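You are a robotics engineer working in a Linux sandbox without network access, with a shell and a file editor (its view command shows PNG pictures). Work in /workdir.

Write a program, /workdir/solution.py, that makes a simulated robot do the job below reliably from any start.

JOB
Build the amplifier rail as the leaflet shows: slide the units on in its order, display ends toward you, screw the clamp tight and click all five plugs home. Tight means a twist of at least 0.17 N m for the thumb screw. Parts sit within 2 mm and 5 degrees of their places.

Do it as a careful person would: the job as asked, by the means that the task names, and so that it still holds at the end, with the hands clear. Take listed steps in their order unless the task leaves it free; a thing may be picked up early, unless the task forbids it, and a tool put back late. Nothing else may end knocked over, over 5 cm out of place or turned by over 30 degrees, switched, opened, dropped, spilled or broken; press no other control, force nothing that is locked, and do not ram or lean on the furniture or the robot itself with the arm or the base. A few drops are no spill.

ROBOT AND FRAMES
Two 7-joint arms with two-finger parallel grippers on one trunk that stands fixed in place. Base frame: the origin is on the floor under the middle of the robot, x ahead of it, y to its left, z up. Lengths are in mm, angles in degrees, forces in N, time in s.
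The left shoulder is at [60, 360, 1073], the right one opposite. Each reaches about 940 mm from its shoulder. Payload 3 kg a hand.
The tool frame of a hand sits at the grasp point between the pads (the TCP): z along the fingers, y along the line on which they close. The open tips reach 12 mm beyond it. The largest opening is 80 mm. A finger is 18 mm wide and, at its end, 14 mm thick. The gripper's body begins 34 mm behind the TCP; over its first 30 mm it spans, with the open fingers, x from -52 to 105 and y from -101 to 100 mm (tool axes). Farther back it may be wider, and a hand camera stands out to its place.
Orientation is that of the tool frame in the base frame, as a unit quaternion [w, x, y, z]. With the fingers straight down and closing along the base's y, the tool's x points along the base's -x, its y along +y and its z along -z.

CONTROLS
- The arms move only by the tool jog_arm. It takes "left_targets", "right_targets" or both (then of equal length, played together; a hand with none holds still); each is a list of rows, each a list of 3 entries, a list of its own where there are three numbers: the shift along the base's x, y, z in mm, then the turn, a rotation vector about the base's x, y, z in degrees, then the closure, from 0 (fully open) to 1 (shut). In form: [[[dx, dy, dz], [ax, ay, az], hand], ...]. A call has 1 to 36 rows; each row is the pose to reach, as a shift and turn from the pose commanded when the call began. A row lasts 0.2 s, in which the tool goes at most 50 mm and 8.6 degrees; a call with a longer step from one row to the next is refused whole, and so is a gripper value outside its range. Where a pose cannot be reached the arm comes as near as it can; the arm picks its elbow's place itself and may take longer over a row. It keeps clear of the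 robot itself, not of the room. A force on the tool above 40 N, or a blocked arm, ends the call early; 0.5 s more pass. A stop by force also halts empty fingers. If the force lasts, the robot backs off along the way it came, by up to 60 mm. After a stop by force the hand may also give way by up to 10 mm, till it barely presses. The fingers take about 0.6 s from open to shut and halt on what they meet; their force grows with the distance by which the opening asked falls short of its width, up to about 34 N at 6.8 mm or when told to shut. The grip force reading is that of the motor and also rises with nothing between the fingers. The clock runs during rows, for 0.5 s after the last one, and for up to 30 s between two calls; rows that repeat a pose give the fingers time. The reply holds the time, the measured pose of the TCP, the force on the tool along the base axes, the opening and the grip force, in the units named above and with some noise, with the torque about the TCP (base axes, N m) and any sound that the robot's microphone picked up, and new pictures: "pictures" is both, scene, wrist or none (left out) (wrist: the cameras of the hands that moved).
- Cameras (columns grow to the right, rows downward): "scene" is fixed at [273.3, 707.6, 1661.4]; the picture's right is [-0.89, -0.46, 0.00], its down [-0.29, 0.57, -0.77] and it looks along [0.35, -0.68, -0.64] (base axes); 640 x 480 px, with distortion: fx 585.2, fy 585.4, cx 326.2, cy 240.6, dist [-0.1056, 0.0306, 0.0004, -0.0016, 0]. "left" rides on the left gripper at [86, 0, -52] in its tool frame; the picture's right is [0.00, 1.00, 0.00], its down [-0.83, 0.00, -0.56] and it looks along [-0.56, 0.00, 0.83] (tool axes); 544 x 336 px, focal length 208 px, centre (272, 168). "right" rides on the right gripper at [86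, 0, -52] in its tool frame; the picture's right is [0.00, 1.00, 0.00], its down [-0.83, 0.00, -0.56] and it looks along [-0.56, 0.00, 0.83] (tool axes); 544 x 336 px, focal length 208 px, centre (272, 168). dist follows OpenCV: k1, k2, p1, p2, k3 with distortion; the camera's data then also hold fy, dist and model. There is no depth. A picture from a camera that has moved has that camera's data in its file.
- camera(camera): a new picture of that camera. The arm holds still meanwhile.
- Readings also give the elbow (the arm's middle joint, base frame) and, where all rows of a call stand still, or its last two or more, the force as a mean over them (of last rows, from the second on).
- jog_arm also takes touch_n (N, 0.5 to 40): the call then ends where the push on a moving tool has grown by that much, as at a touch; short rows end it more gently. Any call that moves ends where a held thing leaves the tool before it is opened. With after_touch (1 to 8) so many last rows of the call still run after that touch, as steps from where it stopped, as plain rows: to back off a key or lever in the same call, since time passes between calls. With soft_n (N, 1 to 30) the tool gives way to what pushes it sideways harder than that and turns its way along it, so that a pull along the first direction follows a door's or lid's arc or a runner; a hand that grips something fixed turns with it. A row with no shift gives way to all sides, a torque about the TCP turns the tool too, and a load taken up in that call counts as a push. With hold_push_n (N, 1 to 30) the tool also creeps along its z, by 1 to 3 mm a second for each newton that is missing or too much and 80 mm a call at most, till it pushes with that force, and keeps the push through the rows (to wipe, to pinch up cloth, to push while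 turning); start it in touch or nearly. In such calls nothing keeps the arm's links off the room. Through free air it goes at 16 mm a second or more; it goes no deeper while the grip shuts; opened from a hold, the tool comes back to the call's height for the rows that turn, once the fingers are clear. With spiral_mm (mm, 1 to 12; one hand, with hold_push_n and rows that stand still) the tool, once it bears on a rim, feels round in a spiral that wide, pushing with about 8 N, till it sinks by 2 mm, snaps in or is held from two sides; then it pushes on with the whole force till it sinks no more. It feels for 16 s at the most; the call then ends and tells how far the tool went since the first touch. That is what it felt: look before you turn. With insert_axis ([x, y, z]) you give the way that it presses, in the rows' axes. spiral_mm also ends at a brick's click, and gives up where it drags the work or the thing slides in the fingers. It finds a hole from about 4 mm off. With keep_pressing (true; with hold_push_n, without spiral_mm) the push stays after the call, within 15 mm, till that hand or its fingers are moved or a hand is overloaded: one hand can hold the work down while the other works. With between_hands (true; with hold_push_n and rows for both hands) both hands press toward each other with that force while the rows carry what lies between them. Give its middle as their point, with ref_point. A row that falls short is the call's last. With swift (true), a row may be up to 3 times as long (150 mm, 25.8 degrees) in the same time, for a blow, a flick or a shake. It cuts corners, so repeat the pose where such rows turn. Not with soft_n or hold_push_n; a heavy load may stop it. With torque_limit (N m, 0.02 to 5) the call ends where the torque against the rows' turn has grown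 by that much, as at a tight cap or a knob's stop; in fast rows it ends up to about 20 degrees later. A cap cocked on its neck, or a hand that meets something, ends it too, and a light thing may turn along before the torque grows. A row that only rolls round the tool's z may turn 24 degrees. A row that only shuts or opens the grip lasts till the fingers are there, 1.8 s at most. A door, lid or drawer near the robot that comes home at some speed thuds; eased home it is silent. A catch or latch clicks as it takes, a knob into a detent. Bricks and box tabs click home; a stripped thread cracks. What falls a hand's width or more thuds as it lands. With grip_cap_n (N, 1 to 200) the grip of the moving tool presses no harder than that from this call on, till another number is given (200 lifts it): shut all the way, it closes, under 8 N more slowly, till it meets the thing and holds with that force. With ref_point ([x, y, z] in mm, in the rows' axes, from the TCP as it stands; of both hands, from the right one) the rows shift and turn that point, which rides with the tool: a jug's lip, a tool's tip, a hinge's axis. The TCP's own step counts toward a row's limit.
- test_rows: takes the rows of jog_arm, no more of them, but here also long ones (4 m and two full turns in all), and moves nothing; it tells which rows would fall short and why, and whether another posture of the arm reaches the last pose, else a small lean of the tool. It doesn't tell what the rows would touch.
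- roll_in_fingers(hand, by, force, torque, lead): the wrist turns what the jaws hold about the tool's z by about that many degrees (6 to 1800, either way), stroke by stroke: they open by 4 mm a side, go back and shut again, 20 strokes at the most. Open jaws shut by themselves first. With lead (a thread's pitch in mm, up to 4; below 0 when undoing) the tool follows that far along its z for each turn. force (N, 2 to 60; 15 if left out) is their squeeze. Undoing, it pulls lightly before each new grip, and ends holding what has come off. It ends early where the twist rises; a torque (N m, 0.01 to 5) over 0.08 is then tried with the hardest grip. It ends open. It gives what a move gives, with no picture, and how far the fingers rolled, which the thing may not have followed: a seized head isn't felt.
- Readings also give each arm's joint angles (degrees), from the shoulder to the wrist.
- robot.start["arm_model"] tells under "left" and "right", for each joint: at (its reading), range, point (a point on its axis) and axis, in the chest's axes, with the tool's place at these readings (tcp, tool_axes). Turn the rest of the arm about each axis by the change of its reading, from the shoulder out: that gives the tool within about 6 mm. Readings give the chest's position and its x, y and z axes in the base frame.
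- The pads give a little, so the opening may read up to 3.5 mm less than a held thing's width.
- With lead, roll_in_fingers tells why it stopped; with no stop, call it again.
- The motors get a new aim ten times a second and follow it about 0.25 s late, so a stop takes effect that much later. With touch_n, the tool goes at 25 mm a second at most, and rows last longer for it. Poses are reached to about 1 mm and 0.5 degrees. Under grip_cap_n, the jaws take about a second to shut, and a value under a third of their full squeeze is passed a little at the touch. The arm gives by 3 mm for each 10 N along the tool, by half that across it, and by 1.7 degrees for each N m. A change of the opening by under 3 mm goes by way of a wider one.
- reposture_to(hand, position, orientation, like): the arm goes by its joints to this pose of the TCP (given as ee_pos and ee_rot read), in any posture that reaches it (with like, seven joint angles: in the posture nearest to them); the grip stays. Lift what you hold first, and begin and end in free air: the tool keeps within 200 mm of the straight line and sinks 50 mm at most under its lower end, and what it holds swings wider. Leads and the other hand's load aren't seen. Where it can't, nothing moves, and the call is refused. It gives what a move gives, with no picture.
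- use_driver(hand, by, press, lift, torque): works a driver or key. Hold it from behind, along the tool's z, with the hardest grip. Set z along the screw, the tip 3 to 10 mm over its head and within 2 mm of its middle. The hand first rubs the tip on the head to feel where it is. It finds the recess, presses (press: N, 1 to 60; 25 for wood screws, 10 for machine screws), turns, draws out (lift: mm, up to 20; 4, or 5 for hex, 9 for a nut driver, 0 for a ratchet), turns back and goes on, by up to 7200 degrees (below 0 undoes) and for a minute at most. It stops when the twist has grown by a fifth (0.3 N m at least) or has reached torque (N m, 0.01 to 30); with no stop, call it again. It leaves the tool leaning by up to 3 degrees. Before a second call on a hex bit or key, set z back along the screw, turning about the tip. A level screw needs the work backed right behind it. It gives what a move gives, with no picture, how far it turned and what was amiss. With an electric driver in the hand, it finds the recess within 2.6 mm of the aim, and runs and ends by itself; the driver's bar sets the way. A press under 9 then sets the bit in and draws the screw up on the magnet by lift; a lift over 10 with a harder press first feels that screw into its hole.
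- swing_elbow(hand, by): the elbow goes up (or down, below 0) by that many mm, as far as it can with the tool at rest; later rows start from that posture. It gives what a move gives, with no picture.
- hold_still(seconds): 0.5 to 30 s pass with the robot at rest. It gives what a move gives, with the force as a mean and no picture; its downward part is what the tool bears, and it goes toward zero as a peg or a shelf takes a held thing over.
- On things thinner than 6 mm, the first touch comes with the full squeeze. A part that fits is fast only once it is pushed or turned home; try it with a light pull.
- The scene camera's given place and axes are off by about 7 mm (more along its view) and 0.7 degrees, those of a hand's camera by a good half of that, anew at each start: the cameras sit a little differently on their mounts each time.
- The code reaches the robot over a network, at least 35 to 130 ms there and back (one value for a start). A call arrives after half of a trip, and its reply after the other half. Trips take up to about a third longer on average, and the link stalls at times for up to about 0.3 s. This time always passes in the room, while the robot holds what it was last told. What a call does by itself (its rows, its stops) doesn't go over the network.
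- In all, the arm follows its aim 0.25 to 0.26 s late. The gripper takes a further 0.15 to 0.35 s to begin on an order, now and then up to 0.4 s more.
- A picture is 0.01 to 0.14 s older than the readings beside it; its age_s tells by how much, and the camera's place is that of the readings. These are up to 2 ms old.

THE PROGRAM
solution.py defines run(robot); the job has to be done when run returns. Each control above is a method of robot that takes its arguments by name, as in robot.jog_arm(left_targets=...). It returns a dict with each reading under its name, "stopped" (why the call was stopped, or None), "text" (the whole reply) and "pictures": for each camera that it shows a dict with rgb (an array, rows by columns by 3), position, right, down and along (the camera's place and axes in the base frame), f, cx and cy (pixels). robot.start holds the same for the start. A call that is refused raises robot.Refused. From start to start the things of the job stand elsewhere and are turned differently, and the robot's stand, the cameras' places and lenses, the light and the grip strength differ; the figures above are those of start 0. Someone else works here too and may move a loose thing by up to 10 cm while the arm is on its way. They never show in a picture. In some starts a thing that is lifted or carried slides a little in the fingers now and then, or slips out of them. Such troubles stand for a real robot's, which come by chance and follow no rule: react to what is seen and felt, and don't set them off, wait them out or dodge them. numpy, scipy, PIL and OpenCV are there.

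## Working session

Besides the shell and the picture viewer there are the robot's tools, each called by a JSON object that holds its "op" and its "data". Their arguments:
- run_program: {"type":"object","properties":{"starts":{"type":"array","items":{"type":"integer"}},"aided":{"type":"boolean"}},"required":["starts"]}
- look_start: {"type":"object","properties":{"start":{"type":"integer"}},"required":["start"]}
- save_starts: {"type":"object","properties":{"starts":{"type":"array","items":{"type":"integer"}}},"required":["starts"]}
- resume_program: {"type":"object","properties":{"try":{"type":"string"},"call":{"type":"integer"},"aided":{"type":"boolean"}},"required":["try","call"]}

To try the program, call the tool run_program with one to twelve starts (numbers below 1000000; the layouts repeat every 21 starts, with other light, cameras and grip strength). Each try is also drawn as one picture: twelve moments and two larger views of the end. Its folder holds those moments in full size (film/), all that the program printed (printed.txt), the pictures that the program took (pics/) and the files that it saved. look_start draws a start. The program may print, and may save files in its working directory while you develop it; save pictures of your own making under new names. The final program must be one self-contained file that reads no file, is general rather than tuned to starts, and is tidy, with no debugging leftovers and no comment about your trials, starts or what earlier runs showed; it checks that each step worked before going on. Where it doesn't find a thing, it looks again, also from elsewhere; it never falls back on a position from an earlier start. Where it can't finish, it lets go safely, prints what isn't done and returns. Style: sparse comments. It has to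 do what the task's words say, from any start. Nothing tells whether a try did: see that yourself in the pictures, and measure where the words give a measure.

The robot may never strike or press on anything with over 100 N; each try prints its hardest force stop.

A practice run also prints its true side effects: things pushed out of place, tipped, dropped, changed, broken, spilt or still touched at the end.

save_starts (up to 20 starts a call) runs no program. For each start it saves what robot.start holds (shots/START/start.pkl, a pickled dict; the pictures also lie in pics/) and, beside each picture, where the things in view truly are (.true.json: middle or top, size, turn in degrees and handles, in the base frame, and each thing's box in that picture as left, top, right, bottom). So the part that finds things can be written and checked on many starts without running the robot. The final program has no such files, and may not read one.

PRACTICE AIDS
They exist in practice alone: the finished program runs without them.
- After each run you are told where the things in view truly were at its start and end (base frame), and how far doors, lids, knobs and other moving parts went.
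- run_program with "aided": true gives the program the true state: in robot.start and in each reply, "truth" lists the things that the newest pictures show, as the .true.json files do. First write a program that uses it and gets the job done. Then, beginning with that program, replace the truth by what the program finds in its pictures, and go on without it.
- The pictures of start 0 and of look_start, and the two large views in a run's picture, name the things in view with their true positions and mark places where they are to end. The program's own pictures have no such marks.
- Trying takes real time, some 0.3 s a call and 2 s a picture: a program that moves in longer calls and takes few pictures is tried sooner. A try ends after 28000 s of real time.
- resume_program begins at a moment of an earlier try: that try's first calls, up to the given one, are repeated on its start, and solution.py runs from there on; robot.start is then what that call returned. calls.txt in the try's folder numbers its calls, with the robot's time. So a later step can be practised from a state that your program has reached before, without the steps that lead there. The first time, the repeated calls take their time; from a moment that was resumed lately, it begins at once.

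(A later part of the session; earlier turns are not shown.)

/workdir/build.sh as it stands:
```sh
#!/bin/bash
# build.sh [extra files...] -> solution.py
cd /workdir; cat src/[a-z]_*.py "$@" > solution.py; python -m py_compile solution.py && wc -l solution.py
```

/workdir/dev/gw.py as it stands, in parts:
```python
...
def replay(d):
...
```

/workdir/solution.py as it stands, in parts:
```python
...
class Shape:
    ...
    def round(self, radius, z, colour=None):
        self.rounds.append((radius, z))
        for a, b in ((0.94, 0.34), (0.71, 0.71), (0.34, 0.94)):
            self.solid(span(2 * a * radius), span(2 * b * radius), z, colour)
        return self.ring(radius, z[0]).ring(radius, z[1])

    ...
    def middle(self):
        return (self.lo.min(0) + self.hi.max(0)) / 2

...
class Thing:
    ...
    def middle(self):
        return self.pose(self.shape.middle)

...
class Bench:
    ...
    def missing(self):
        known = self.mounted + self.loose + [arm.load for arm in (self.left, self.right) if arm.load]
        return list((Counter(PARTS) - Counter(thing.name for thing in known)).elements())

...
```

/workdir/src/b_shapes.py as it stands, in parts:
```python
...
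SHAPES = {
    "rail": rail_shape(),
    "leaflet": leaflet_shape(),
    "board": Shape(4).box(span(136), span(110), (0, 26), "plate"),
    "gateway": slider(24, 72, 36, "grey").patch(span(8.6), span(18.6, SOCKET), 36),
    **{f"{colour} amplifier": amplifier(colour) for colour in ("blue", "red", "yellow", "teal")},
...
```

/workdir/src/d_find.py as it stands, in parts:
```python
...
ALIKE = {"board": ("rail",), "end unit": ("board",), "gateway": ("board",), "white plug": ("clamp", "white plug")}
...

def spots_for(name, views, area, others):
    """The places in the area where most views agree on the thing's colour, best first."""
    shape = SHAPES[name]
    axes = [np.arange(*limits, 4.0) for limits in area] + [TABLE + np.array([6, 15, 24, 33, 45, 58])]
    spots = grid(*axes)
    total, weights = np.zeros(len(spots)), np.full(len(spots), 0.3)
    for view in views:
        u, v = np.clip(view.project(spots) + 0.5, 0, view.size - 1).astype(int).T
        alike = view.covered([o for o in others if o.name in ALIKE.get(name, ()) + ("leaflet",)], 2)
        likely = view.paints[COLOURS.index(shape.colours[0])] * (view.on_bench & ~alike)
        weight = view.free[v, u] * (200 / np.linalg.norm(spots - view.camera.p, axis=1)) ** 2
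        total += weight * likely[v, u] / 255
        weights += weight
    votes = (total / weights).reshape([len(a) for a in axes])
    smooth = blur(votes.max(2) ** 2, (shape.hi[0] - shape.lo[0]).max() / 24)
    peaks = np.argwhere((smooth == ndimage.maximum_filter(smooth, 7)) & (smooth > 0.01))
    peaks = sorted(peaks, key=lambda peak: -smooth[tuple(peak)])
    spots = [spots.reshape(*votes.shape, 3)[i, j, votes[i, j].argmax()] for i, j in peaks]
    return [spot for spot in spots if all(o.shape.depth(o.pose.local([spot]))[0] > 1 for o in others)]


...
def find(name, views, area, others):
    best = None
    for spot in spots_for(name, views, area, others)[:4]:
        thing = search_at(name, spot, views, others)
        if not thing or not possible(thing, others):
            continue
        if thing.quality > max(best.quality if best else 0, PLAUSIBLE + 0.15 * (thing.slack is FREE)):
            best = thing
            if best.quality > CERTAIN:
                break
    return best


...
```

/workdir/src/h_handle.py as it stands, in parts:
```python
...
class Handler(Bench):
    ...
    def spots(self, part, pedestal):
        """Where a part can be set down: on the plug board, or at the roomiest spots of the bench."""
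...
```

```bash
cd /workdir; python - <<'E'
p='src/d_find.py'; s=open(p).read()
s=s.replace('''def spots_for(name, views, area, others):
    """The places in the area where most views agree on the thing's colour, best first."""
    shape = SHAPES[name]
''','''def spots_for(name, views, area, others, *ignored):
    """The places in the area where most views agree on the thing's colour, best first."""
    shape, ignored = SHAPES[name], (*ignored, *ALIKE.get(name, ()), "leaflet")
''')
s=s.replace('''o.name in ALIKE.get(name, ()) + ("leaflet",)], 2)''','''o.name in ignored], 2)''')
s=s.replace('''    best = None
    for spot in spots_for(name, views, area, others)[:4]:
''','''    best, spots = None, spots_for(name, views, area, others)[:4]
    if name == "gateway":  # in bright light the rail's plate looks just as grey
        off_plate = spots_for(name, views, area, others, "rail")[:2]
        spots[1:1] = [spot for spot in off_plate if all(math.dist(spot[:2], known[:2]) > 8 for known in spots)]
    for spot in spots:
''')
open(p,'w').write(s)
E
cat src/a_base.py; cat dev/pv.py | head -20
```

```text
"""Builds the amplifier rail: units, end clamp, thumb screw and plugs."""
import contextlib
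import copy
import functools
import itertools
import time
from collections import Counter

import cv2
import numpy as np
from scipy import ndimage
from scipy.spatial.transform import Rotation

X, Y, Z = np.eye(3)


# ---------------------------------------------------------------- poses

def turn(axis, degrees):
    return Rotation.from_rotvec(np.asarray(axis, float) * degrees, degrees=True).as_matrix()


def rotvec(R):
    return Rotation.from_matrix(R).as_rotvec(degrees=True)


def unit(v):
    return v / np.linalg.norm(v, axis=-1, keepdims=True)


def heading(v):
    return float(np.degrees(np.arctan2(v[1], v[0])))


def angle(a, b):
    return float(np.degrees(np.arccos(np.clip(unit(a) @ unit(b), -1, 1))))


class Pose:
    def __init__(self, p=(0, 0, 0), R=np.eye(3)):
        self.p, self.R = np.array(p, float), np.array(R, float)

    def __mul__(self, other):
        return Pose(self(other.p), self.R @ other.R)

    def __call__(self, points):
        return np.asarray(points, float) @ self.R.T + self.p

    def local(self, points):
        return (np.asarray(points, float) - self.p) @ self.R

    def inv(self):
        return Pose(-self.p @ self.R, self.R.T)

    def moved(self, shift):
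        return Pose(self.p + shift, self.R)

    def apart(self, other):
        return np.linalg.norm(self.p - other.p), np.linalg.norm(rotvec(self.R @ other.R.T))


DOWN = np.diag([-1.0, 1.0, -1.0])
"""pv.py run start idx... [-z zoom] : pictures of a run with what the program believed"""
from dv import *
def things(s): return [Thing(n,SHAPES[n],Pose(p,R)) for k in ('fittings','mounted','loose','load') for n,p,R in s[k]]
def render(s,over=True,z=1,box=None,gain=1.3,T=None):
    v=mkv(s,s['mount']); T=things(s) if T is None else T; x0,y0,x1,y1=box or (0,0,544,336)
    im=(255*(v.rgb[y0:y1,x0:x1,::-1]/255)**(1/gain)).astype(np.uint8); im=cv2.resize(im,None,fx=z,fy=z,interpolation=cv2.INTER_CUBIC)
    for t in T if over else ():
        for p in edge_points(t,v,T)[1]: cv2.circle(im,tuple(np.round(((p-[x0,y0]+.5)*z-.5)*16).astype(int)),7,(255,0,255),-1,cv2.LINE_AA,4)
    return cv2.rotate(im,cv2.ROTATE_180)
if __name__=='__main__':
    import argparse; a=argparse.ArgumentParser(); a.add_argument('n',type=int,nargs='+'); a.add_argument('-z',type=float,default=1); a.add_argument('-b',type=int,nargs=4); a.add_argument('-c',type=int,default=2); a.add_argument('-r',action='store_true'); a=a.parse_args()
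    S=shots(*a.n[:2]); ims=[]
    for i in a.n[2:]:
        im=render(S[i],not a.r,a.z,a.b).copy(); cv2.putText(im,str(i),(3,16),0,0.6,(0,255,255),1); ims.append(im)
    mont(ims,a.c)
```

```bash
cd /workdir; python - <<'E'
p='src/d_find.py'; s=open(p).read()
s=s.replace('''        spots[1:1] = [spot for spot in off_plate if all(math.dist(spot[:2], known[:2]) > 8 for known in spots)]
''','''        spots[1:1] = [spot for spot in off_plate if all(np.hypot(*(spot - known)[:2]) > 8 for known in spots)]
''')
open(p,'w').write(s)
E
cp solution.py /workdir/dev/solution_660362c2.py; ./build.sh; awk 'length>120' solution.py | wc -l; head -12 dev/dv.py; ls runs/042_start6056
cat > dev/gw2.py <<'E'
from gw import *
for r in sys.argv[1:]:
    try:
        j=replay(r); print(r,'missing',j.missing(),[(t.middle.round(),round(t.quality,2)) for t in j.loose if t.name=='gateway'],flush=True)
    except Exception as e: print(r,'ERR',repr(e),flush=True)
E
cd dev; export OMP_NUM_THREADS=1 OPENBLAS_NUM_THREADS=1
(python gw2.py 042_start6056 042_start6049 042_start6051 042_start6052 042_start6055 042_start6058 042_start6061 042_start6062 042_start6064 042_start6066 > /tmp/g1.txt 2>&1 &
python gw2.py 038_start4044 038_start4045 038_start4046 038_start4047 038_start4048 038_start4049 038_start4050 038_start4051 038_start4052 042_start6067 > /tmp/g2.txt 2>&1; wait); cat /tmp/g1.txt /tmp/g2.txt
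```

```text
2059 solution.py
0
import glob,pickle,sys,json
sys.path.insert(0,'/workdir')
from mont import mont,load,rd
import truthlib
for f in sorted(glob.glob('/workdir/src/[a-z]_*.py')): exec(compile(open(f).read(),f,'exec'))
RAIL,BOARD=SHAPES['rail'],SHAPES['board']
def mkview(s,mount):
    tool=Pose(s['tcp'],s['R']); w=s['hands'][s['hand']][2] if 'hands' in s else 80
    return View(s,mount,tool,w)
def draw(view,things,others=(),z=4,pad=14,gain=1.3,box=None):
    U=[edge_points(t,view,list(others)+list(things)) for t in things]
    uv=np.vstack([u[1] for u in U])
calls.txt
film
film.png
pics
printed.txt
solution.py
042_start6056 missing [] [(array([ 836., -158.,  758.]), np.float64(0.86))]
042_start6049 missing [] [(array([ 570., -199.,  758.]), np.float64(0.99))]
042_start6051 missing [] [(array([ 827., -518.,  758.]), np.float64(1.15))]
042_start6052 missing [] [(array([ 636., -104.,  758.]), np.float64(0.94))]
042_start6055 missing [] [(array([ 785., -286.,  758.]), np.float64(0.94))]
042_start6058 missing [] [(array([ 640., -171.,  758.]), np.float64(1.08))]
042_start6061 missing [] [(array([ 584., -341.,  758.]), np.float64(1.08))]
042_start6062 missing [] [(array([ 631., -239.,  758.]), np.float64(1.06))]
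042_start6064 missing [] [(array([ 776., -452.,  758.]), np.float64(1.15))]
042_start6066 missing [] [(array([ 714., -371.,  758.]), np.float64(0.99))]
038_start4044 missing [] [(array([577., -92., 758.]), np.float64(1.06))]
038_start4045 missing [] [(array([ 583., -341.,  758.]), np.float64(1.17))]
038_start4046 missing [] [(array([ 632., -239.,  758.]), np.float64(1.02))]
038_start4047 missing [] [(array([ 719., -486.,  758.]), np.float64(1.23))]
038_start4048 missing [] [(array([ 777., -452.,  758.]), np.float64(0.98))]
038_start4049 missing [] [(array([ 816., -389.,  758.]), np.float64(1.14))]
038_start4050 missing [] [(array([ 715., -371.,  758.]), np.float64(1.07))]
038_start4051 missing [] [(array([ 783., -609.,  758.]), np.float64(1.06))]
038_start4052 missing [] [(array([ 627., -184.,  758.]), np.float64(1.02))]
042_start6067 missing [] [(array([ 782., -608.,  758.]), np.float64(1.12))]
```

```bash
cd /workdir; md5sum solution.py; cp -r src dev/src_ctx12; grep -n "open(\|pickle\|imwrite\|truth" solution.py
```

```text
4334cfbc32849b7ec7e63cf00aaee73c  solution.py
```

{"op": "run_program", "data": {"starts": [7056,7057,7058,7059,7060,7061,7062,7063,7064,7065,7066,7067]}}

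```text
start 7056: the program ran to its end; ended at 1190 s after 597 calls; force stops 0; side effects: none; picture: runs/050_start7056/film.png
truly, at the start (base frame, mm): gateway unit middle [698.0, -513.0, 758.0], turned 56.0 degrees; rail amplifier middle [574.0, -448.0, 759.0], turned 37.0 degrees; rail amplifier middle [801.0, -195.0, 759.0], turned 39.0 degrees; rail amplifier middle [677.0, -297.0, 759.0], turned -104.0 degrees; rail amplifier middle [665.0, -382.0, 759.0], turned -168.0 degrees; end unit middle [908.0, -392.0, 758.0], turned -25.0 degrees; end clamp middle [757.0, -328.0, 750.0], turned -36.0 degrees; terminal plug middle [808.0, -8.0, 752.0], turned -25.0 degrees; amplifier plug middle [802.0, 110.0, 752.0], turned 46.0 degrees; amplifier plug middle [625.0, -51.0, 745.0], turned 47.0 degrees; amplifier plug middle [771.0, 4.0, 752.0], turned 133.0 degrees; amplifier plug middle [809.0, 178.0, 752.0], turned -121.0 degrees; thumb screw middle [594.0, 122.0, 748.0], turned -175.0 degrees; blue work shorts middle [673.0, 665.0, 743.0]
truly, at the end (base frame, mm): gateway unit middle [725.0, -50.0, 773.0], turned -90.0 degrees; rail amplifier middle [725.0, -68.0, 774.0], turned -90.0 degrees; rail amplifier middle [725.0, -80.0, 774.0], turned -90.0 degrees; rail amplifier middle [725.0, -92.0, 774.0], turned -90.0 degrees; rail amplifier middle [725.0, -104.0, 774.0], turned -90.0 degrees; end unit middle [725.0, -116.0, 773.0], turned -90.0 degrees; end clamp middle [725.0, -131.0, 765.0], turned -90.0 degrees; terminal plug middle [748.0, -50.0, 795.0], turned -90.0 degrees; amplifier plug middle [748.0, -80.0, 795.0], turned 91.0 degrees; amplifier plug middle [748.0, -92.0, 795.0], turned -90.0 degrees; amplifier plug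 middle [748.0, -104.0, 795.0], turned -90.0 degrees; amplifier plug middle [748.0, -68.0, 795.0], turned -89.0 degrees; thumb screw middle [725.0, -131.0, 782.0], turned 104.0 degrees; amplifier rail leaflet middle [948.0, -112.0, 873.0], turned -90.0 degrees
The rail is built.

start 7057: the program ran to its end; ended at 1017 s after 498 calls; force stops 0; side effects: none; picture: runs/050_start7057/film.png
truly, at the start (base frame, mm): gateway unit middle [569.0, -199.0, 758.0], turned 172.0 degrees; rail amplifier middle [687.0, -368.0, 759.0], turned 121.0 degrees; rail amplifier middle [705.0, -299.0, 759.0], turned 66.0 degrees; rail amplifier middle [657.0, -219.0, 759.0], turned 46.0 degrees; rail amplifier middle [636.0, -125.0, 759.0], turned -149.0 degrees; end unit middle [696.0, -449.0, 758.0], turned 166.0 degrees; end clamp middle [821.0, -500.0, 750.0], turned -17.0 degrees; terminal plug middle [818.0, 31.0, 752.0], turned -88.0 degrees; amplifier plug middle [582.0, -95.0, 752.0], turned -150.0 degrees; amplifier plug middle [762.0, -127.0, 758.0], turned -150.0 degrees; amplifier plug middle [806.0, -114.0, 752.0], turned 81.0 degrees; amplifier plug middle [674.0, 200.0, 752.0], turned 8.0 degrees; thumb screw middle [587.0, 162.0, 748.0], turned -74.0 degrees; plug board middle [715.0, 102.0, 753.0], turned -90.0 degrees
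truly, at the end (base frame, mm): gateway unit middle [725.0, -50.0, 773.0], turned -90.0 degrees; rail amplifier middle [725.0, -68.0, 774.0], turned -90.0 degrees; rail amplifier middle [725.0, -80.0, 774.0], turned -90.0 degrees; rail amplifier middle [725.0, -92.0, 774.0], turned -90.0 degrees; rail amplifier middle [725.0, -104.0, 774.0], turned -90.0 degrees; end unit middle [725.0, -116.0, 773.0], turned -90.0 degrees; end clamp middle [725.0, -131.0, 765.0], turned -90.0 degrees; terminal plug middle [749.0, -50.0, 795.0], turned -90.0 degrees; amplifier plug middle [748.0, -104.0, 795.0], turned -90.0 degrees; amplifier plug middle [749.0, -92.0, 795.0], turned 89.0 degrees; amplifier plug middle [749.0, -80.0, 795.0], turned -90.0 degrees; amplifier plug middle [748.0, -68.0, 795.0], turned 90.0 degrees; thumb screw middle [725.0, -131.0, 782.0], turned -41.0 degrees; blue work shorts middle [673.0, 665.0, 743.0]
Trying again: the white plug may lie the other way round
The rail is built.

start 7058: the program ran to its end; ended at 1302 s after 631 calls; force stops 0; side effects: none; picture: runs/050_start7058/film.png
truly, at the start (base frame, mm): gateway unit middle [835.0, -383.0, 758.0], turned 87.0 degrees; rail amplifier middle [674.0, -266.0, 759.0], turned 113.0 degrees; rail amplifier middle [651.0, -74.0, 759.0], turned 97.0 degrees; rail amplifier middle [682.0, -152.0, 759.0], turned 116.0 degrees; rail amplifier middle [685.0, -376.0, 759.0], turned -106.0 degrees; end unit middle [838.0, -228.0, 758.0], turned 12.0 degrees; end clamp middle [725.0, -530.0, 750.0], turned 0.0 degrees; terminal plug middle [764.0, 218.0, 752.0], turned 26.0 degrees; amplifier plug middle [852.0, 74.0, 752.0], turned -14.0 degrees; amplifier plug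 middle [663.0, -21.0, 752.0], turned 89.0 degrees; amplifier plug middle [860.0, -35.0, 752.0], turned -88.0 degrees; amplifier plug middle [745.0, -174.0, 758.0], turned -71.0 degrees; thumb screw middle [658.0, 35.0, 751.0], turned -115.0 degrees; plug board middle [715.0, 104.0, 753.0], turned -100.0 degrees; amplifier rail leaflet middle [1007.0, -60.0, 873.0], turned -97.0 degrees
truly, at the end (base frame, mm): gateway unit middle [775.0, -50.0, 773.0], turned -90.0 degrees; rail amplifier middle [775.0, -69.0, 774.0], turned -90.0 degrees; rail amplifier middle [775.0, -81.0, 774.0], turned -90.0 degrees; rail amplifier middle [775.0, -93.0, 774.0], turned -90.0 degrees; rail amplifier middle [775.0, -105.0, 774.0], turned -90.0 degrees; end unit middle [775.0, -117.0, 773.0], turned -90.0 degrees; end clamp middle [775.0, -132.0, 765.0], turned 90.0 degrees; terminal plug middle [798.0, -51.0, 795.0], turned 90.0 degrees; amplifier plug middle [799.0, -93.0, 795.0], turned -90.0 degrees; amplifier plug middle [798.0, -105.0, 795.0], turned 89.0 degrees; amplifier plug middle [797.0, -81.0, 795.0], turned 89.0 degrees; amplifier plug middle [798.0, -68.0, 795.0], turned -90.0 degrees; thumb screw middle [775.0, -131.0, 782.0], turned -10.0 degrees; blue work shorts middle [723.0, 665.0, 743.0]
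Trying again: stopped in row 15 (left hand): the held thing left the tool
Trying again: stopped in row 7 (right hand): the held thing left the tool
Trying again: stopped in row 10 (right hand): the held thing left the tool
The rail is built.

start 7059: the program ran to its end; ended at 978 s after 478 calls; force stops 0; side effects: none; picture: runs/050_start7059/film.png
truly, at the start (base frame, mm): gateway unit middle [826.0, -518.0, 758.0], turned -6.0 degrees; rail amplifier middle [630.0, -412.0, 759.0], turned -140.0 degrees; rail amplifier middle [642.0, -323.0, 759.0], turned -178.0 degrees; rail amplifier middle [750.0, -460.0, 759.0], turned 111.0 degrees; rail amplifier middle [639.0, -201.0, 759.0], turned 101.0 degrees; end unit middle [794.0, -232.0, 758.0], turned -179.0 degrees; end clamp middle [579.0, -313.0, 750.0], turned 168.0 degrees; terminal plug middle [678.0, 162.0, 752.0], turned -177.0 degrees; amplifier plug middle [794.0, -156.0, 752.0], turned 0.0 degrees; amplifier plug middle [577.0, -85.0, 752.0], turned -143.0 degrees; amplifier plug middle [807.0, 72.0, 752.0], turned -90.0 degrees; amplifier plug middle [688.0, -114.0, 758.0], turned -109.0 degrees; thumb screw middle [790.0, -39.0, 748.0], turned -72.0 degrees; plug board middle [715.0, 52.0, 753.0], turned -90.0 degrees
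truly, at the end (base frame, mm): gateway unit middle [725.0, -101.0, 773.0], turned -90.0 degrees; rail amplifier middle [725.0, -119.0, 774.0], turned -90.0 degrees; rail amplifier middle [725.0, -131.0, 774.0], turned -90.0 degrees; rail amplifier middle [725.0, -143.0, 774.0], turned -90.0 degrees; rail amplifier middle [725.0, -155.0, 774.0], turned -90.0 degrees; end unit middle [725.0, -167.0, 773.0], turned -90.0 degrees; end clamp middle [725.0, -182.0, 765.0], turned -90.0 degrees; terminal plug middle [748.0, -100.0, 795.0], turned -88.0 degrees; amplifier plug middle [749.0, -155.0, 795.0], turned 90.0 degrees; amplifier plug middle [748.0, -143.0, 795.0], turned -91.0 degrees; amplifier plug middle [749.0, -119.0, 795.0], turned 90.0 degrees; amplifier plug middle [749.0, -131.0, 795.0], turned -91.0 degrees; thumb screw middle [725.0, -181.0, 782.0], turned 111.0 degrees; blue work shorts middle [673.0, 615.0, 743.0]; amplifier rail leaflet middle [941.0, -160.0, 873.0], turned -88.0 degrees
The rail is built.

start 7060: the program ran to its end; ended at 1169 s after 583 calls; force stops 0; side effects: none; picture: runs/050_start7060/film.png
truly, at the start (base frame, mm): gateway unit middle [636.0, -104.0, 758.0], turned 37.0 degrees; rail amplifier middle [682.0, -286.0, 759.0], turned 6.0 degrees; rail amplifier middle [788.0, -338.0, 759.0], turned -72.0 degrees; rail amplifier middle [645.0, -529.0, 759.0], turned 171.0 degrees; rail amplifier middle [717.0, -433.0, 759.0], turned -89.0 degrees; end unit middle [746.0, -276.0, 758.0], turned 129.0 degrees; end clamp middle [606.0, -429.0, 750.0], turned 154.0 degrees; terminal plug middle [679.0, 113.0, 752.0], turned 119.0 degrees; amplifier plug middle [716.0, -132.0, 752.0], turned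 103.0 degrees; amplifier plug middle [664.0, -184.0, 752.0], turned -140.0 degrees; amplifier plug middle [652.0, -11.0, 752.0], turned 103.0 degrees; amplifier plug middle [806.0, 18.0, 752.0], turned 33.0 degrees; thumb screw middle [624.0, 54.0, 748.0], turned 147.0 degrees
truly, at the end (base frame, mm): gateway unit middle [775.0, -50.0, 773.0], turned -90.0 degrees; rail amplifier middle [775.0, -68.0, 774.0], turned -90.0 degrees; rail amplifier middle [775.0, -80.0, 774.0], turned -90.0 degrees; rail amplifier middle [775.0, -92.0, 774.0], turned -90.0 degrees; rail amplifier middle [775.0, -104.0, 774.0], turned -90.0 degrees; end unit middle [775.0, -116.0, 773.0], turned -90.0 degrees; end clamp middle [775.0, -131.0, 765.0], turned -90.0 degrees; terminal plug middle [799.0, -50.0, 795.0], turned 91.0 degrees; amplifier plug middle [798.0, -68.0, 795.0], turned 90.0 degrees; amplifier plug middle [799.0, -104.0, 795.0], turned -90.0 degrees; amplifier plug middle [798.0, -92.0, 795.0], turned -90.0 degrees; amplifier plug middle [799.0, -80.0, 795.0], turned 90.0 degrees; thumb screw middle [775.0, -131.0, 782.0], turned -4.0 degrees; amplifier rail leaflet middle [956.0, -179.0, 873.0], turned -95.0 degrees
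Trying again: the screw is not where it was
Trying again: the green plug may lie the other way round
Trying again: stopped in row 11 (right hand): the held thing left the tool
The rail is built.

start 7061: the program ran to its end; ended at 1080 s after 525 calls; force stops 0; side effects: none; picture: runs/050_start7061/film.png
truly, at the start (base frame, mm): gateway unit middle [619.0, -457.0, 758.0], turned 48.0 degrees; rail amplifier middle [607.0, -199.0, 759.0], turned 83.0 degrees; rail amplifier middle [940.0, -487.0, 759.0], turned 166.0 degrees; rail amplifier middle [644.0, -341.0, 759.0], turned -65.0 degrees; rail amplifier middle [616.0, -271.0, 759.0], turned 154.0 degrees; end unit middle [739.0, -352.0, 758.0], turned -66.0 degrees; end clamp middle [693.0, -513.0, 750.0], turned 4.0 degrees; terminal plug middle [724.0, -220.0, 769.0], turned -108.0 degrees; amplifier plug middle [812.0, 56.0, 752.0], turned 68.0 degrees; amplifier plug middle [629.0, 106.0, 752.0], turned -166.0 degrees; amplifier plug middle [764.0, 156.0, 752.0], turned -43.0 degrees; amplifier plug middle [607.0, 8.0, 752.0], turned 179.0 degrees; thumb screw middle [774.0, -285.0, 748.0], turned 60.0 degrees; plug board middle [715.0, 52.0, 753.0], turned -90.0 degrees
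truly, at the end (base frame, mm): gateway unit middle [725.0, -101.0, 773.0], turned -90.0 degrees; rail amplifier middle [725.0, -119.0, 774.0], turned -90.0 degrees; rail amplifier middle [725.0, -131.0, 774.0], turned -90.0 degrees; rail amplifier middle [725.0, -143.0, 774.0], turned -90.0 degrees; rail amplifier middle [725.0, -155.0, 774.0], turned -90.0 degrees; end unit middle [725.0, -167.0, 773.0], turned -90.0 degrees; end clamp middle [725.0, -182.0, 765.0], turned -89.0 degrees; terminal plug middle [748.0, -101.0, 795.0], turned -89.0 degrees; amplifier plug middle [749.0, -143.0, 795.0], turned -90.0 degrees; amplifier plug middle [749.0, -131.0, 795.0], turned -91.0 degrees; amplifier plug middle [749.0, -119.0, 795.0], turned 91.0 degrees; amplifier plug middle [749.0, -155.0, 795.0], turned -91.0 degrees; thumb screw middle [725.0, -181.0, 782.0], turned 135.0 degrees
The rail is built.

start 7062: the program ran to its end; ended at 1350 s after 676 calls; force stops 0; side effects: none; picture: runs/050_start7062/film.png
truly, at the start (base frame, mm): gateway unit middle [629.0, -264.0, 758.0], turned 18.0 degrees; rail amplifier middle [745.0, -258.0, 759.0], turned -11.0 degrees; rail amplifier middle [611.0, -52.0, 759.0], turned 165.0 degrees; rail amplifier middle [771.0, -423.0, 759.0], turned -62.0 degrees; rail amplifier middle [581.0, -468.0, 759.0], turned 100.0 degrees; end unit middle [758.0, -333.0, 758.0], turned 110.0 degrees; end clamp middle [562.0, -391.0, 750.0], turned 96.0 degrees; terminal plug middle [606.0, 117.0, 752.0], turned 178.0 degrees; amplifier plug middle [643.0, -169.0, 745.0], turned 3.0 degrees; amplifier plug middle [624.0, 180.0, 752.0], turned 160.0 degrees; amplifier plug middle [816.0, 44.0, 752.0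], turned -47.0 degrees; amplifier plug middle [743.0, 188.0, 752.0], turned 66.0 degrees; thumb screw middle [760.0, -162.0, 755.0], turned 147.0 degrees; plug board middle [715.0, 102.0, 753.0], turned -90.0 degrees
truly, at the end (base frame, mm): gateway unit middle [725.0, -50.0, 773.0], turned -90.0 degrees; rail amplifier middle [725.0, -68.0, 774.0], turned -90.0 degrees; rail amplifier middle [725.0, -80.0, 774.0], turned -90.0 degrees; rail amplifier middle [725.0, -92.0, 774.0], turned -90.0 degrees; rail amplifier middle [725.0, -104.0, 774.0], turned -90.0 degrees; end unit middle [725.0, -116.0, 773.0], turned -90.0 degrees; end clamp middle [725.0, -131.0, 765.0], turned -90.0 degrees; terminal plug middle [749.0, -50.0, 795.0], turned -90.0 degrees; amplifier plug middle [749.0, -92.0, 795.0], turned 91.0 degrees; amplifier plug middle [749.0, -80.0, 795.0], turned 90.0 degrees; amplifier plug middle [748.0, -104.0, 795.0], turned 92.0 degrees; amplifier plug middle [747.0, -68.0, 795.0], turned 90.0 degrees; thumb screw middle [725.0, -131.0, 782.0], turned -25.0 degrees; blue work shorts middle [673.0, 665.0, 743.0]; amplifier rail leaflet middle [955.0, -146.0, 873.0], turned -91.0 degrees
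Trying again: stopped in row 10 (right hand): the held thing left the tool
Trying again: the end unit has slid in the fingers
Trying again: stopped in row 7 (right hand): the held thing left the tool
Trying again: the white plug cannot be gripped where it lies
The rail is built.

start 7063: the program ran to its end; ended at 1221 s after 618 calls; force stops 0; side effects: none; picture: runs/050_start7063/film.png
truly, at the start (base frame, mm): gateway unit middle [785.0, -287.0, 758.0], turned 124.0 degrees; rail amplifier middle [560.0, -146.0, 759.0], turned -51.0 degrees; rail amplifier middle [819.0, -521.0, 759.0], turned 130.0 degrees; rail amplifier middle [719.0, -350.0, 759.0], turned -169.0 degrees; rail amplifier middle [581.0, -372.0, 759.0], turned 69.0 degrees; end unit middle [658.0, -203.0, 758.0], turned 175.0 degrees; end clamp middle [801.0, -193.0, 750.0], turned 49.0 degrees; terminal plug middle [583.0, 31.0, 752.0], turned -16.0 degrees; amplifier plug middle [694.0, -81.0, 758.0], turned -67.0 degrees; amplifier plug middle [637.0, 26.0, 745.0], turned -91.0 degrees; amplifier plug middle [797.0, -68.0, 752.0], turned 14.0 degrees; amplifier plug middle [655.0, -70.0, 752.0], turned 23.0 degrees; thumb screw middle [580.0, 69.0, 748.0], turned -78.0 degrees; plug board middle [735.0, 71.0, 753.0], turned -106.0 degrees
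truly, at the end (base frame, mm): gateway unit middle [725.0, -50.0, 773.0], turned -90.0 degrees; rail amplifier middle [725.0, -68.0, 774.0], turned -90.0 degrees; rail amplifier middle [725.0, -80.0, 774.0], turned -90.0 degrees; rail amplifier middle [725.0, -92.0, 774.0], turned -90.0 degrees; rail amplifier middle [725.0, -104.0, 774.0], turned -90.0 degrees; end unit middle [725.0, -116.0, 773.0], turned -90.0 degrees; end clamp middle [725.0, -131.0, 765.0], turned -90.0 degrees; terminal plug middle [748.0, -50.0, 795.0], turned -90.0 degrees; amplifier plug middle [748.0, -92.0, 795.0], turned 90.0 degrees; amplifier plug middle [749.0, -80.0, 795.0], turned 89.0 degrees; amplifier plug middle [748.0, -68.0, 795.0], turned 89.0 degrees; amplifier plug middle [748.0, -104.0, 795.0], turned -90.0 degrees; thumb screw middle [725.0, -131.0, 782.0], turned -41.0 degrees; blue work shorts middle [673.0, 665.0, 743.0]; amplifier rail leaflet middle [949.0, -171.0, 873.0], turned -92.0 degrees
Trying again: the white plug is not where it was
Trying again: the gateway has slid in the fingers
Trying again: stopped in row 14 (right hand): the held thing left the tool
Trying again: the end unit is not where it was
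The rail is built.

start 7064: the program ran to its end; ended at 1052 s after 517 calls; force stops 0; side effects: none; picture: runs/050_start7064/film.png
truly, at the start (base frame, mm): gateway unit middle [836.0, -158.0, 758.0], turned 2.0 degrees; rail amplifier middle [622.0, -324.0, 759.0], turned 136.0 degrees; rail amplifier middle [776.0, -438.0, 759.0], turned 91.0 degrees; rail amplifier middle [642.0, -404.0, 759.0], turned 82.0 degrees; rail amplifier middle [635.0, -504.0, 759.0], turned -175.0 degrees; end unit middle [941.0, -393.0, 758.0], turned -17.0 degrees; end clamp middle [810.0, -301.0, 750.0], turned 66.0 degrees; terminal plug middle [666.0, -92.0, 752.0], turned 144.0 degrees; amplifier plug middle [678.0, 79.0, 752.0], turned 152.0 degrees; amplifier plug middle [667.0, -160.0, 752.0], turned 2.0 degrees; amplifier plug middle [688.0, 122.0, 745.0], turned -15.0 degrees; amplifier plug middle [664.0, -268.0, 752.0], turned 15.0 degrees; thumb screw middle [661.0, -51.0, 749.0], turned -146.0 degrees; plug board middle [794.0, 91.0, 753.0], turned -82.0 degrees
truly, at the end (base frame, mm): gateway unit middle [775.0, -50.0, 773.0], turned -90.0 degrees; rail amplifier middle [775.0, -69.0, 774.0], turned -90.0 degrees; rail amplifier middle [775.0, -81.0, 774.0], turned -90.0 degrees; rail amplifier middle [775.0, -93.0, 774.0], turned -90.0 degrees; rail amplifier middle [775.0, -105.0, 774.0], turned -90.0 degrees; end unit middle [775.0, -117.0, 773.0], turned -90.0 degrees; end clamp middle [775.0, -132.0, 765.0], turned 90.0 degrees; terminal plug middle [798.0, -50.0, 795.0], turned -90.0 degrees; amplifier plug middle [798.0, -81.0, 795.0], turned 90.0 degrees; amplifier plug middle [799.0, -105.0, 795.0], turned 90.0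 degrees; amplifier plug middle [798.0, -69.0, 795.0], turned 90.0 degrees; amplifier plug middle [799.0, -93.0, 795.0], turned 90.0 degrees; thumb screw middle [775.0, -131.0, 782.0], turned 58.0 degrees; amplifier rail leaflet middle [1003.0, -121.0, 873.0], turned -88.0 degrees
Trying again: the end unit may lie the other way round
Trying again: the white plug may lie the other way round
Trying again: the white plug may lie the other way round
The rail is built.

start 7065: the program ran to its end; ended at 1110 s after 552 calls; force stops 0; side effects: none; picture: runs/050_start7065/film.png
truly, at the start (base frame, mm): gateway unit middle [616.0, -177.0, 758.0], turned 48.0 degrees; rail amplifier middle [648.0, -626.0, 759.0], turned 15.0 degrees; rail amplifier middle [734.0, -399.0, 759.0], turned 2.0 degrees; rail amplifier middle [656.0, -426.0, 759.0], turned 18.0 degrees; rail amplifier middle [797.0, -621.0, 759.0], turned -11.0 degrees; end unit middle [646.0, -310.0, 758.0], turned 143.0 degrees; end clamp middle [587.0, -400.0, 750.0], turned 122.0 degrees; terminal plug middle [690.0, 119.0, 752.0], turned -27.0 degrees; amplifier plug middle [771.0, -185.0, 758.0], turned 148.0 degrees; amplifier plug middle [739.0, -93.0, 745.0], turned -75.0 degrees; amplifier plug middle [754.0, -336.0, 752.0], turned -24.0 degrees; amplifier plug middle [657.0, 107.0, 752.0], turned -23.0 degrees; thumb screw middle [781.0, -257.0, 751.0], turned 120.0 degrees; plug board middle [739.0, -11.0, 753.0], turned -86.0 degrees
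truly, at the end (base frame, mm): gateway unit middle [725.0, -150.0, 773.0], turned -89.0 degrees; rail amplifier middle [725.0, -169.0, 774.0], turned -90.0 degrees; rail amplifier middle [725.0, -181.0, 774.0], turned -90.0 degrees; rail amplifier middle [725.0, -193.0, 774.0], turned -90.0 degrees; rail amplifier middle [725.0, -205.0, 774.0], turned -90.0 degrees; end unit middle [725.0, -217.0, 773.0], turned -90.0 degrees; end clamp middle [725.0, -232.0, 765.0], turned -90.0 degrees; terminal plug middle [748.0, -150.0, 795.0], turned -90.0 degrees; amplifier plug middle [748.0, -181.0, 795.0], turned -90.0 degrees; amplifier plug middle [749.0, -205.0, 795.0], turned -90.0 degrees; amplifier plug middle [748.0, -193.0, 795.0], turned -90.0 degrees; amplifier plug middle [749.0, -169.0, 795.0], turned 90.0 degrees; thumb screw middle [725.0, -231.0, 782.0], turned 133.0 degrees; amplifier rail leaflet middle [952.0, -258.0, 873.0], turned -87.0 degrees
Trying again: stopped in row 1 (right hand): the held thing left the tool
Trying again: the white plug is not where it was
The rail is built.

start 7066: the program ran to its end; ended at 993 s after 478 calls; force stops 0; side effects: none; picture: runs/050_start7066/film.png
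truly, at the start (base frame, mm): gateway unit middle [641.0, -171.0, 758.0], turned 26.0 degrees; rail amplifier middle [665.0, -344.0, 759.0], turned 46.0 degrees; rail amplifier middle [765.0, -302.0, 759.0], turned -113.0 degrees; rail amplifier middle [788.0, -185.0, 759.0], turned 13.0 degrees; rail amplifier middle [569.0, -420.0, 759.0], turned 169.0 degrees; end unit middle [675.0, -497.0, 758.0], turned 46.0 degrees; end clamp middle [622.0, -417.0, 750.0], turned 33.0 degrees; terminal plug middle [591.0, -75.0, 752.0], turned 77.0 degrees; amplifier plug middle [725.0, -131.0, 762.0], turned -69.0 degrees; amplifier plug middle [646.0, 1.0, 752.0], turned 101.0 degrees; amplifier plug middle [605.0, -22.0, 752.0], turned -167.0 degrees; amplifier plug middle [802.0, -103.0, 752.0], turned 155.0 degrees; thumb screw middle [565.0, 18.0, 748.0], turned 56.0 degrees; plug board middle [715.0, 52.0, 753.0], turned -90.0 degrees
truly, at the end (base frame, mm): gateway unit middle [725.0, -100.0, 773.0], turned -90.0 degrees; rail amplifier middle [725.0, -118.0, 774.0], turned -90.0 degrees; rail amplifier middle [725.0, -130.0, 774.0], turned -90.0 degrees; rail amplifier middle [725.0, -142.0, 774.0], turned -90.0 degrees; rail amplifier middle [725.0, -154.0, 774.0], turned -90.0 degrees; end unit middle [725.0, -166.0, 773.0], turned -90.0 degrees; end clamp middle [725.0, -181.0, 765.0], turned 90.0 degrees; terminal plug middle [748.0, -100.0, 795.0], turned 90.0 degrees; amplifier plug middle [748.0, -142.0, 795.0], turned 90.0 degrees; amplifier plug middle [748.0, -118.0, 795.0], turned -90.0 degrees; amplifier plug middle [748.0, -154.0, 795.0], turned -90.0 degrees; amplifier plug middle [748.0, -130.0, 795.0], turned -90.0 degrees; thumb screw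 middle [725.0, -181.0, 782.0], turned -73.0 degrees; blue work shorts middle [673.0, 615.0, 743.0]; amplifier rail leaflet middle [964.0, -187.0, 873.0], turned -92.0 degrees
The rail is built.

start 7067: the program ran to its end; ended at 1087 s after 503 calls; force stops 0; side effects: none; picture: runs/050_start7067/film.png
truly, at the start (base frame, mm): gateway unit middle [583.0, -355.0, 758.0], turned 85.0 degrees; rail amplifier middle [563.0, -263.0, 759.0], turned 127.0 degrees; rail amplifier middle [674.0, -577.0, 759.0], turned -96.0 degrees; rail amplifier middle [672.0, -491.0, 759.0], turned 51.0 degrees; rail amplifier middle [784.0, -552.0, 759.0], turned 82.0 degrees; end unit middle [726.0, -375.0, 758.0], turned 9.0 degrees; end clamp middle [560.0, -464.0, 750.0], turned -122.0 degrees; terminal plug middle [755.0, 136.0, 752.0], turned 130.0 degrees; amplifier plug middle [701.0, -44.0, 752.0], turned 38.0 degrees; amplifier plug middle [609.0, -11.0, 752.0], turned 107.0 degrees; amplifier plug middle [684.0, -166.0, 758.0], turned 127.0 degrees; amplifier plug middle [622.0, -165.0, 752.0], turned -173.0 degrees; thumb screw middle [587.0, -74.0, 748.0], turned 31.0 degrees; plug board middle [764.0, -6.0, 753.0], turned -85.0 degrees
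truly, at the end (base frame, mm): gateway unit middle [725.0, -150.0, 773.0], turned -90.0 degrees; rail amplifier middle [725.0, -168.0, 774.0], turned -90.0 degrees; rail amplifier middle [725.0, -180.0, 774.0], turned -90.0 degrees; rail amplifier middle [725.0, -192.0, 774.0], turned -90.0 degrees; rail amplifier middle [725.0, -204.0, 774.0], turned -90.0 degrees; end unit middle [725.0, -216.0, 773.0], turned -90.0 degrees; end clamp middle [725.0, -231.0, 765.0], turned 90.0 degrees; terminal plug middle [748.0, -150.0, 795.0], turned 90.0 degrees; amplifier plug middle [749.0, -180.0, 795.0], turned -90.0 degrees; amplifier plug middle [749.0, -192.0, 795.0], turned -90.0 degrees; amplifier plug middle [748.0, -168.0, 795.0], turned -90.0 degrees; amplifier plug middle [748.0, -204.0, 795.0], turned -90.0 degrees; thumb screw middle [725.0, -231.0, 782.0], turned -71.0 degrees; blue work shorts middle [673.0, 565.0, 743.0]; amplifier rail leaflet middle [964.0, -318.0, 873.0], turned -90.0 degrees
The rail is built.
```

View /workdir/runs/050_start7064/film.png

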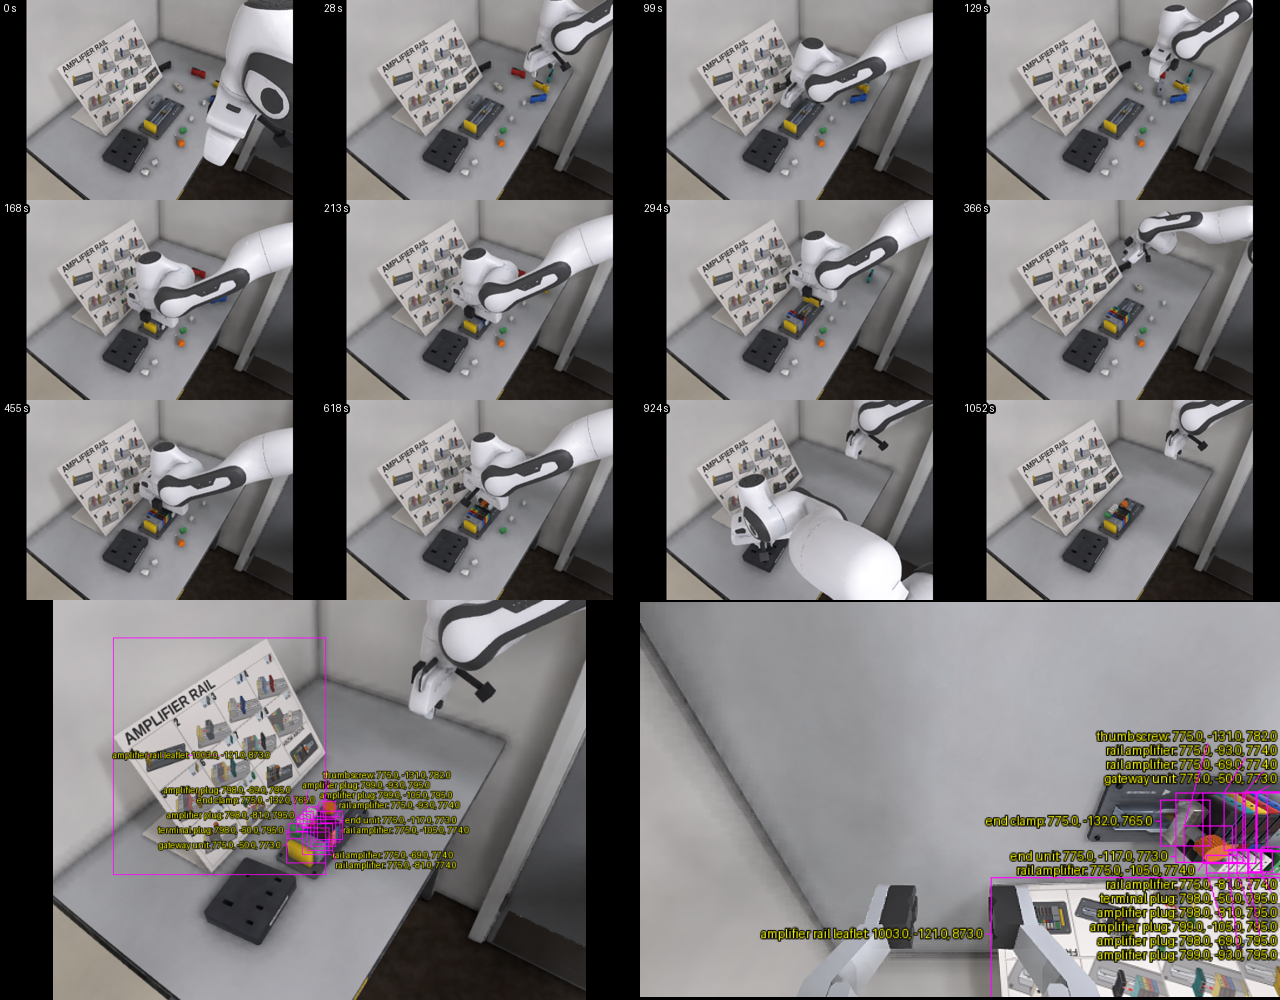

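```bash
cd /workdir; ls runs/050_start7064/film runs/050_start7064/pics | head -30; head -5 runs/050_start7064/calls.txt; grep -n roll runs/050_start7064/calls.txt; cat src/e_arm.py
```

```text
runs/050_start7064/film:
00_0s.png
01_28s.png
02_99s.png
03_129s.png
04_168s.png
05_213s.png
06_294s.png
07_366s.png
08_455s.png
09_618s.png
10_924s.png
11_1052s.png

runs/050_start7064/pics:
000_left.json
000_left.png
000_right.json
000_right.png
000_scene.json
000_scene.png
004_right.json
004_right.png
006_right.json
006_right.png
009_right.json
009_right.png
012_right.json
012_right.png
016_right.json
1 3.2 s jog_arm
2 5.2 s jog_arm
3 5.2 s camera
4 8.1 s jog_arm
5 8.2 s camera
296:296 618.0 s roll_in_fingers
304:304 707.1 s roll_in_fingers


# ---------------------------------------------------------------- arms

class Trouble(Exception):
    """A step did not go as planned; the part, if one is given, has to be looked for again."""

    def __init__(self, text, part=None):
        super().__init__(text)
        self.part = part


def pointing(yaw, lean=(0, 0, 0)):
    return turn(lean, 1) @ turn(Z, yaw) @ DOWN


def pad_axes(R):
    """Level along the pads, across them, and up along them."""
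    level = unit(np.cross(R[:, 1], Z))
    return np.array([level, R[:, 1], np.cross(level, R[:, 1])]).T


def raised(tool, mm):
    return tool.moved(mm * pad_axes(tool.R)[:, 2])


class Arm:
    def __init__(self, robot, side):
        self.robot, self.side, self.sign = robot, side, 1 if side == "left" else -1
        self.model, self.chest = robot.start["arm_model"][side], np.array(robot.start["chest position"])
        self.shoulder, self.axes = self.chest + self.model["point"][0], unit(np.array(self.model["axis"]))
        self.mount, self.closure = np.zeros(6), 0.0
        self.load = self.hold = None
        self.clicked = False
        self.take(robot.start)
        self.aim = self.pose
        self.lens = self.pose.inv() * camera_pose(robot.start["pictures"][side])
        self.home = Pose([650, 560, 1000] if side == "left" else [600, -350, 940], DOWN)

    def take(self, reply):
        read = {key[len(self.side) + 1:]: value for key, value in reply.items() if key.startswith(self.side)}
        self.pose = Pose(read["ee_pos"], Rotation.from_quat(np.roll(read["ee_rot"], -1)).as_matrix())
        self.force, self.opening = np.array(read["contact_force"]), read["grip_width"]
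        self.joints, self.elbow = np.array(read["joint angles"]), np.array(read["elbow"])
        self.text = reply["text"]
        sounds = "".join(line for line in self.text.splitlines() if "heard" in line)
        self.clicked |= "snap" in sounds or "click" in sounds
        return reply.get("stopped")

    def call(self, control, **arguments):
        try:
            return self.take(control(**arguments))
        except self.robot.Refused as refusal:
            raise Trouble(f"a move was refused: {refusal}") from None

    def neutral(self, point):
        """The hand's yaw there with the last joint in the middle of its range."""
        return heading(point - self.shoulder) - 45 * self.sign

    def stance(self, pose):
        """The fingers' lean, and their yaw counted within the last joint's range."""
        down = pose.R[:, 2]
        lean = unit(np.cross(-Z, down) + 1e-12) * angle(-Z, down)
        middle = self.neutral(pose.p)
        off = (heading(turn(lean, -1) @ -pose.R[:, 0]) - middle + 180) % 360 - 180
        return lean, middle + off, off

    def wrist(self, pose):
        return pose(88 * unit(pose.local(self.shoulder) * [1, 1, 0]) - 207 * Z)

    def stretch(self, pose):
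        return np.linalg.norm(self.wrist(pose) - self.shoulder)

    def reaches(self, pose):
        return pose.R[2, 2] < -0.5 and 250 < self.stretch(pose) < 714 and abs(self.stance(pose)[2]) < 158

    def chain(self, joints):
        """The tool's pose, the joints' places and how the tool follows each joint."""
        link, places, axes = Pose(self.chest), [], []
        turns = turn(self.axes * (joints - self.model["at"])[:, None], 1)
        for point, axis, R in zip(np.array(self.model["point"]), self.axes, turns):
            places.append(link(point))
            axes.append(link.R @ axis)
            link = link * Pose(point - R @ point, R)
        tool = link * Pose(self.model["tcp"], np.transpose(self.model["tool_axes"]))
        return tool, np.array(places), np.hstack([np.radians(np.cross(axes, tool.p - places)), axes]).T

    def follow(self, joints, pose):
        """The joints after a short step to the pose: the arm takes the smallest change."""
        for _ in range(2):
            tool, _, J = self.chain(joints)
            step = np.r_[pose.p - tool.p, rotvec(pose.R @ tool.R.T)]
            joints = joints + J.T @ np.linalg.solve(J @ J.T + 0.003 * np.eye(6), step)
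        return joints

    def within(self, joints):
        low, high = np.transpose(self.model["range"])
        return ((low + 3 < joints) & (joints < high - 3)).all()

    def doubt(self, before, joints):
        """How far the elbow may stray from its forecast in a step; it does where two joints line up."""
        if joints[1] < 22 and abs(joints[2]) > 45:
            return 30.0
        if abs(joints[5]) < 15 or np.abs(joints - before).max() > 30:
            return 2 + 0.35 * np.linalg.norm(self.chain(joints)[1][3] - self.chain(before)[1][3])
        return 0.0

    def swivel(self, joints, degrees):
        """The joints with the elbow swung in toward the trunk and the tool where it was."""
        tool = self.chain(joints)[0]
        for _ in range(abs(degrees) // 5):
            idle = np.linalg.svd(self.chain(joints)[2])[2][-1]
            joints = self.follow(joints + 5 * idle * np.sign(idle[2] * self.sign * degrees), tool)
        return joints

    def links(self, joints, doubt=0.0):
        """The elbow and the forearm as balls, each with the room that it needs."""
        elbow, wrist = self.chain(joints)[1][3:5]
        return [(Thing("arm", DOT, Pose(elbow + k * (wrist - elbow))), (68 if k else 125) + doubt * (1 - 0.8 * k))
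                for k in (0, 0.25, 0.5, 0.75, 1)]

    def pieces(self, pose, opening):
        """The pieces of the hand, each with the room that it needs."""
        hand = [(Thing("hand", HAND, pose), 2), (Thing("hand", CAMERA, pose * CAMERA_PLACE), 2)]
        wrist = [(Thing("arm", DOT, Pose(p)), 62) for p in (pose(-160 * Z), pose(-220 * Z), self.wrist(pose))]
        return [(finger, 0) for finger in fingers(pose, opening)] + hand + wrist

    def bulk(self, pose):
        """The pieces of the hand as it is, with its load."""
        return self.pieces(pose, self.opening) + ([(self.load.at(pose * self.hold.pose.inv()), 0)] if self.load else [])

    def steps(self, poses, mm=45.0, degrees=8.0, start=None):
        out = [start or self.aim]
        for goal in poses:
            a = out[-1]
            (lean0, yaw0, _), (lean1, yaw1, _) = self.stance(a), self.stance(goal)
            swing = np.hypot(np.linalg.norm(lean1 - lean0), yaw1 - yaw0) * 1.05
            count = int(max(1, np.ceil(np.linalg.norm(goal.p - a.p) / mm), np.ceil(swing / degrees)))
            for k in np.arange(1, count + 1) / count:
                R = pointing(yaw0 + k * (yaw1 - yaw0), lean0 + k * (lean1 - lean0))
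                out.append(Pose(a.p + k * (goal.p - a.p), R))
        return out[1:]

    def rows(self, poses):
        rows = [[(p.p - self.aim.p).tolist(), rotvec(p.R @ self.aim.R.T).tolist(), self.closure] for p in poses]
        return {f"{self.side}_targets": rows}

    def move(self, *poses, mm=45.0, degrees=8.0, rest=0, **options):
        """Goes through the poses; tells why it was stopped, if it was."""
        steps = self.steps(poses, mm, degrees)
        steps += steps[-1:] * rest
        while steps:
            count = 1 + sum(1 for _ in itertools.takewhile(lambda p: p.apart(self.aim)[1] < 160, steps[1:36]))
            stopped = self.call(self.robot.jog_arm, **self.rows(steps[:count]), **options)
            self.aim, steps = steps[count - 1], steps[count:]
            astray = max(self.pose.apart(self.aim)) > 10 and np.linalg.norm(self.force) < 8
            if stopped or astray or "out of reach" in self.text or "hold_push_n" in options:
                self.aim = self.pose
                return stopped or "the arm fell short"
        return None

    def go(self, *poses, **options):
        stopped = self.move(*poses, **options)
        if stopped:
            raise Trouble(stopped.split(";")[0])

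    def true(self, pose):
        """The aim that leads to the pose if the arm stays as far off its aim as it is now."""
        return Pose(pose.p + self.aim.p - self.pose.p, pose.R @ self.pose.R.T @ self.aim.R)

    def settle(self, pose):
        self.go(self.true(pose), mm=5, rest=1, touch_n=6)
        for _ in range(2):
            if self.pose.apart(pose)[0] > 0.4:
                self.go(self.true(pose), rest=1)

    def grip(self, opening):
        self.closure = float(np.clip(1 - opening / 80, 0, 1))
        self.move(self.aim, rest=2)

    def holding(self):
        return bool(self.load) and self.closure == 1 and -4.5 < self.opening - self.hold.width < 1.5

    def load_pose(self):
        return self.pose * self.hold.pose.inv()

    def loaded(self, part, grip, joints):
        """The arm as it would be with the part in its fingers."""
        arm = copy.copy(self)
        arm.aim, arm.joints, arm.opening = part.pose * grip.pose, joints, grip.width
        arm.load, arm.hold = part, grip
        return arm

    def reposture(self, joints):
        """Takes the posture nearest to these joints that leaves the tool where it is."""
        turned, like = np.roll(Rotation.from_matrix(self.aim.R).as_quat(), 1).tolist(), list(map(float, joints))
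        self.call(self.robot.reposture_to, hand=self.side, position=self.aim.p.tolist(), orientation=turned, like=like)
        self.aim = self.pose

    def roll(self, degrees, torque, lead):
        """Turns a screw's head in strokes; tells whether it reached the torque."""
        self.call(self.robot.roll_in_fingers, hand=self.side, by=float(degrees), force=60, torque=torque, lead=lead)
        self.aim, self.closure = self.pose, 1 - self.opening / 80
        return "rose to the torque" in self.text

    def look(self):
        picture = self.robot.camera(camera=self.side)["pictures"][self.side]
        self.pose = camera_pose(picture) * self.lens.inv()
        return View(picture, self.mount, self.pose, self.opening)
```

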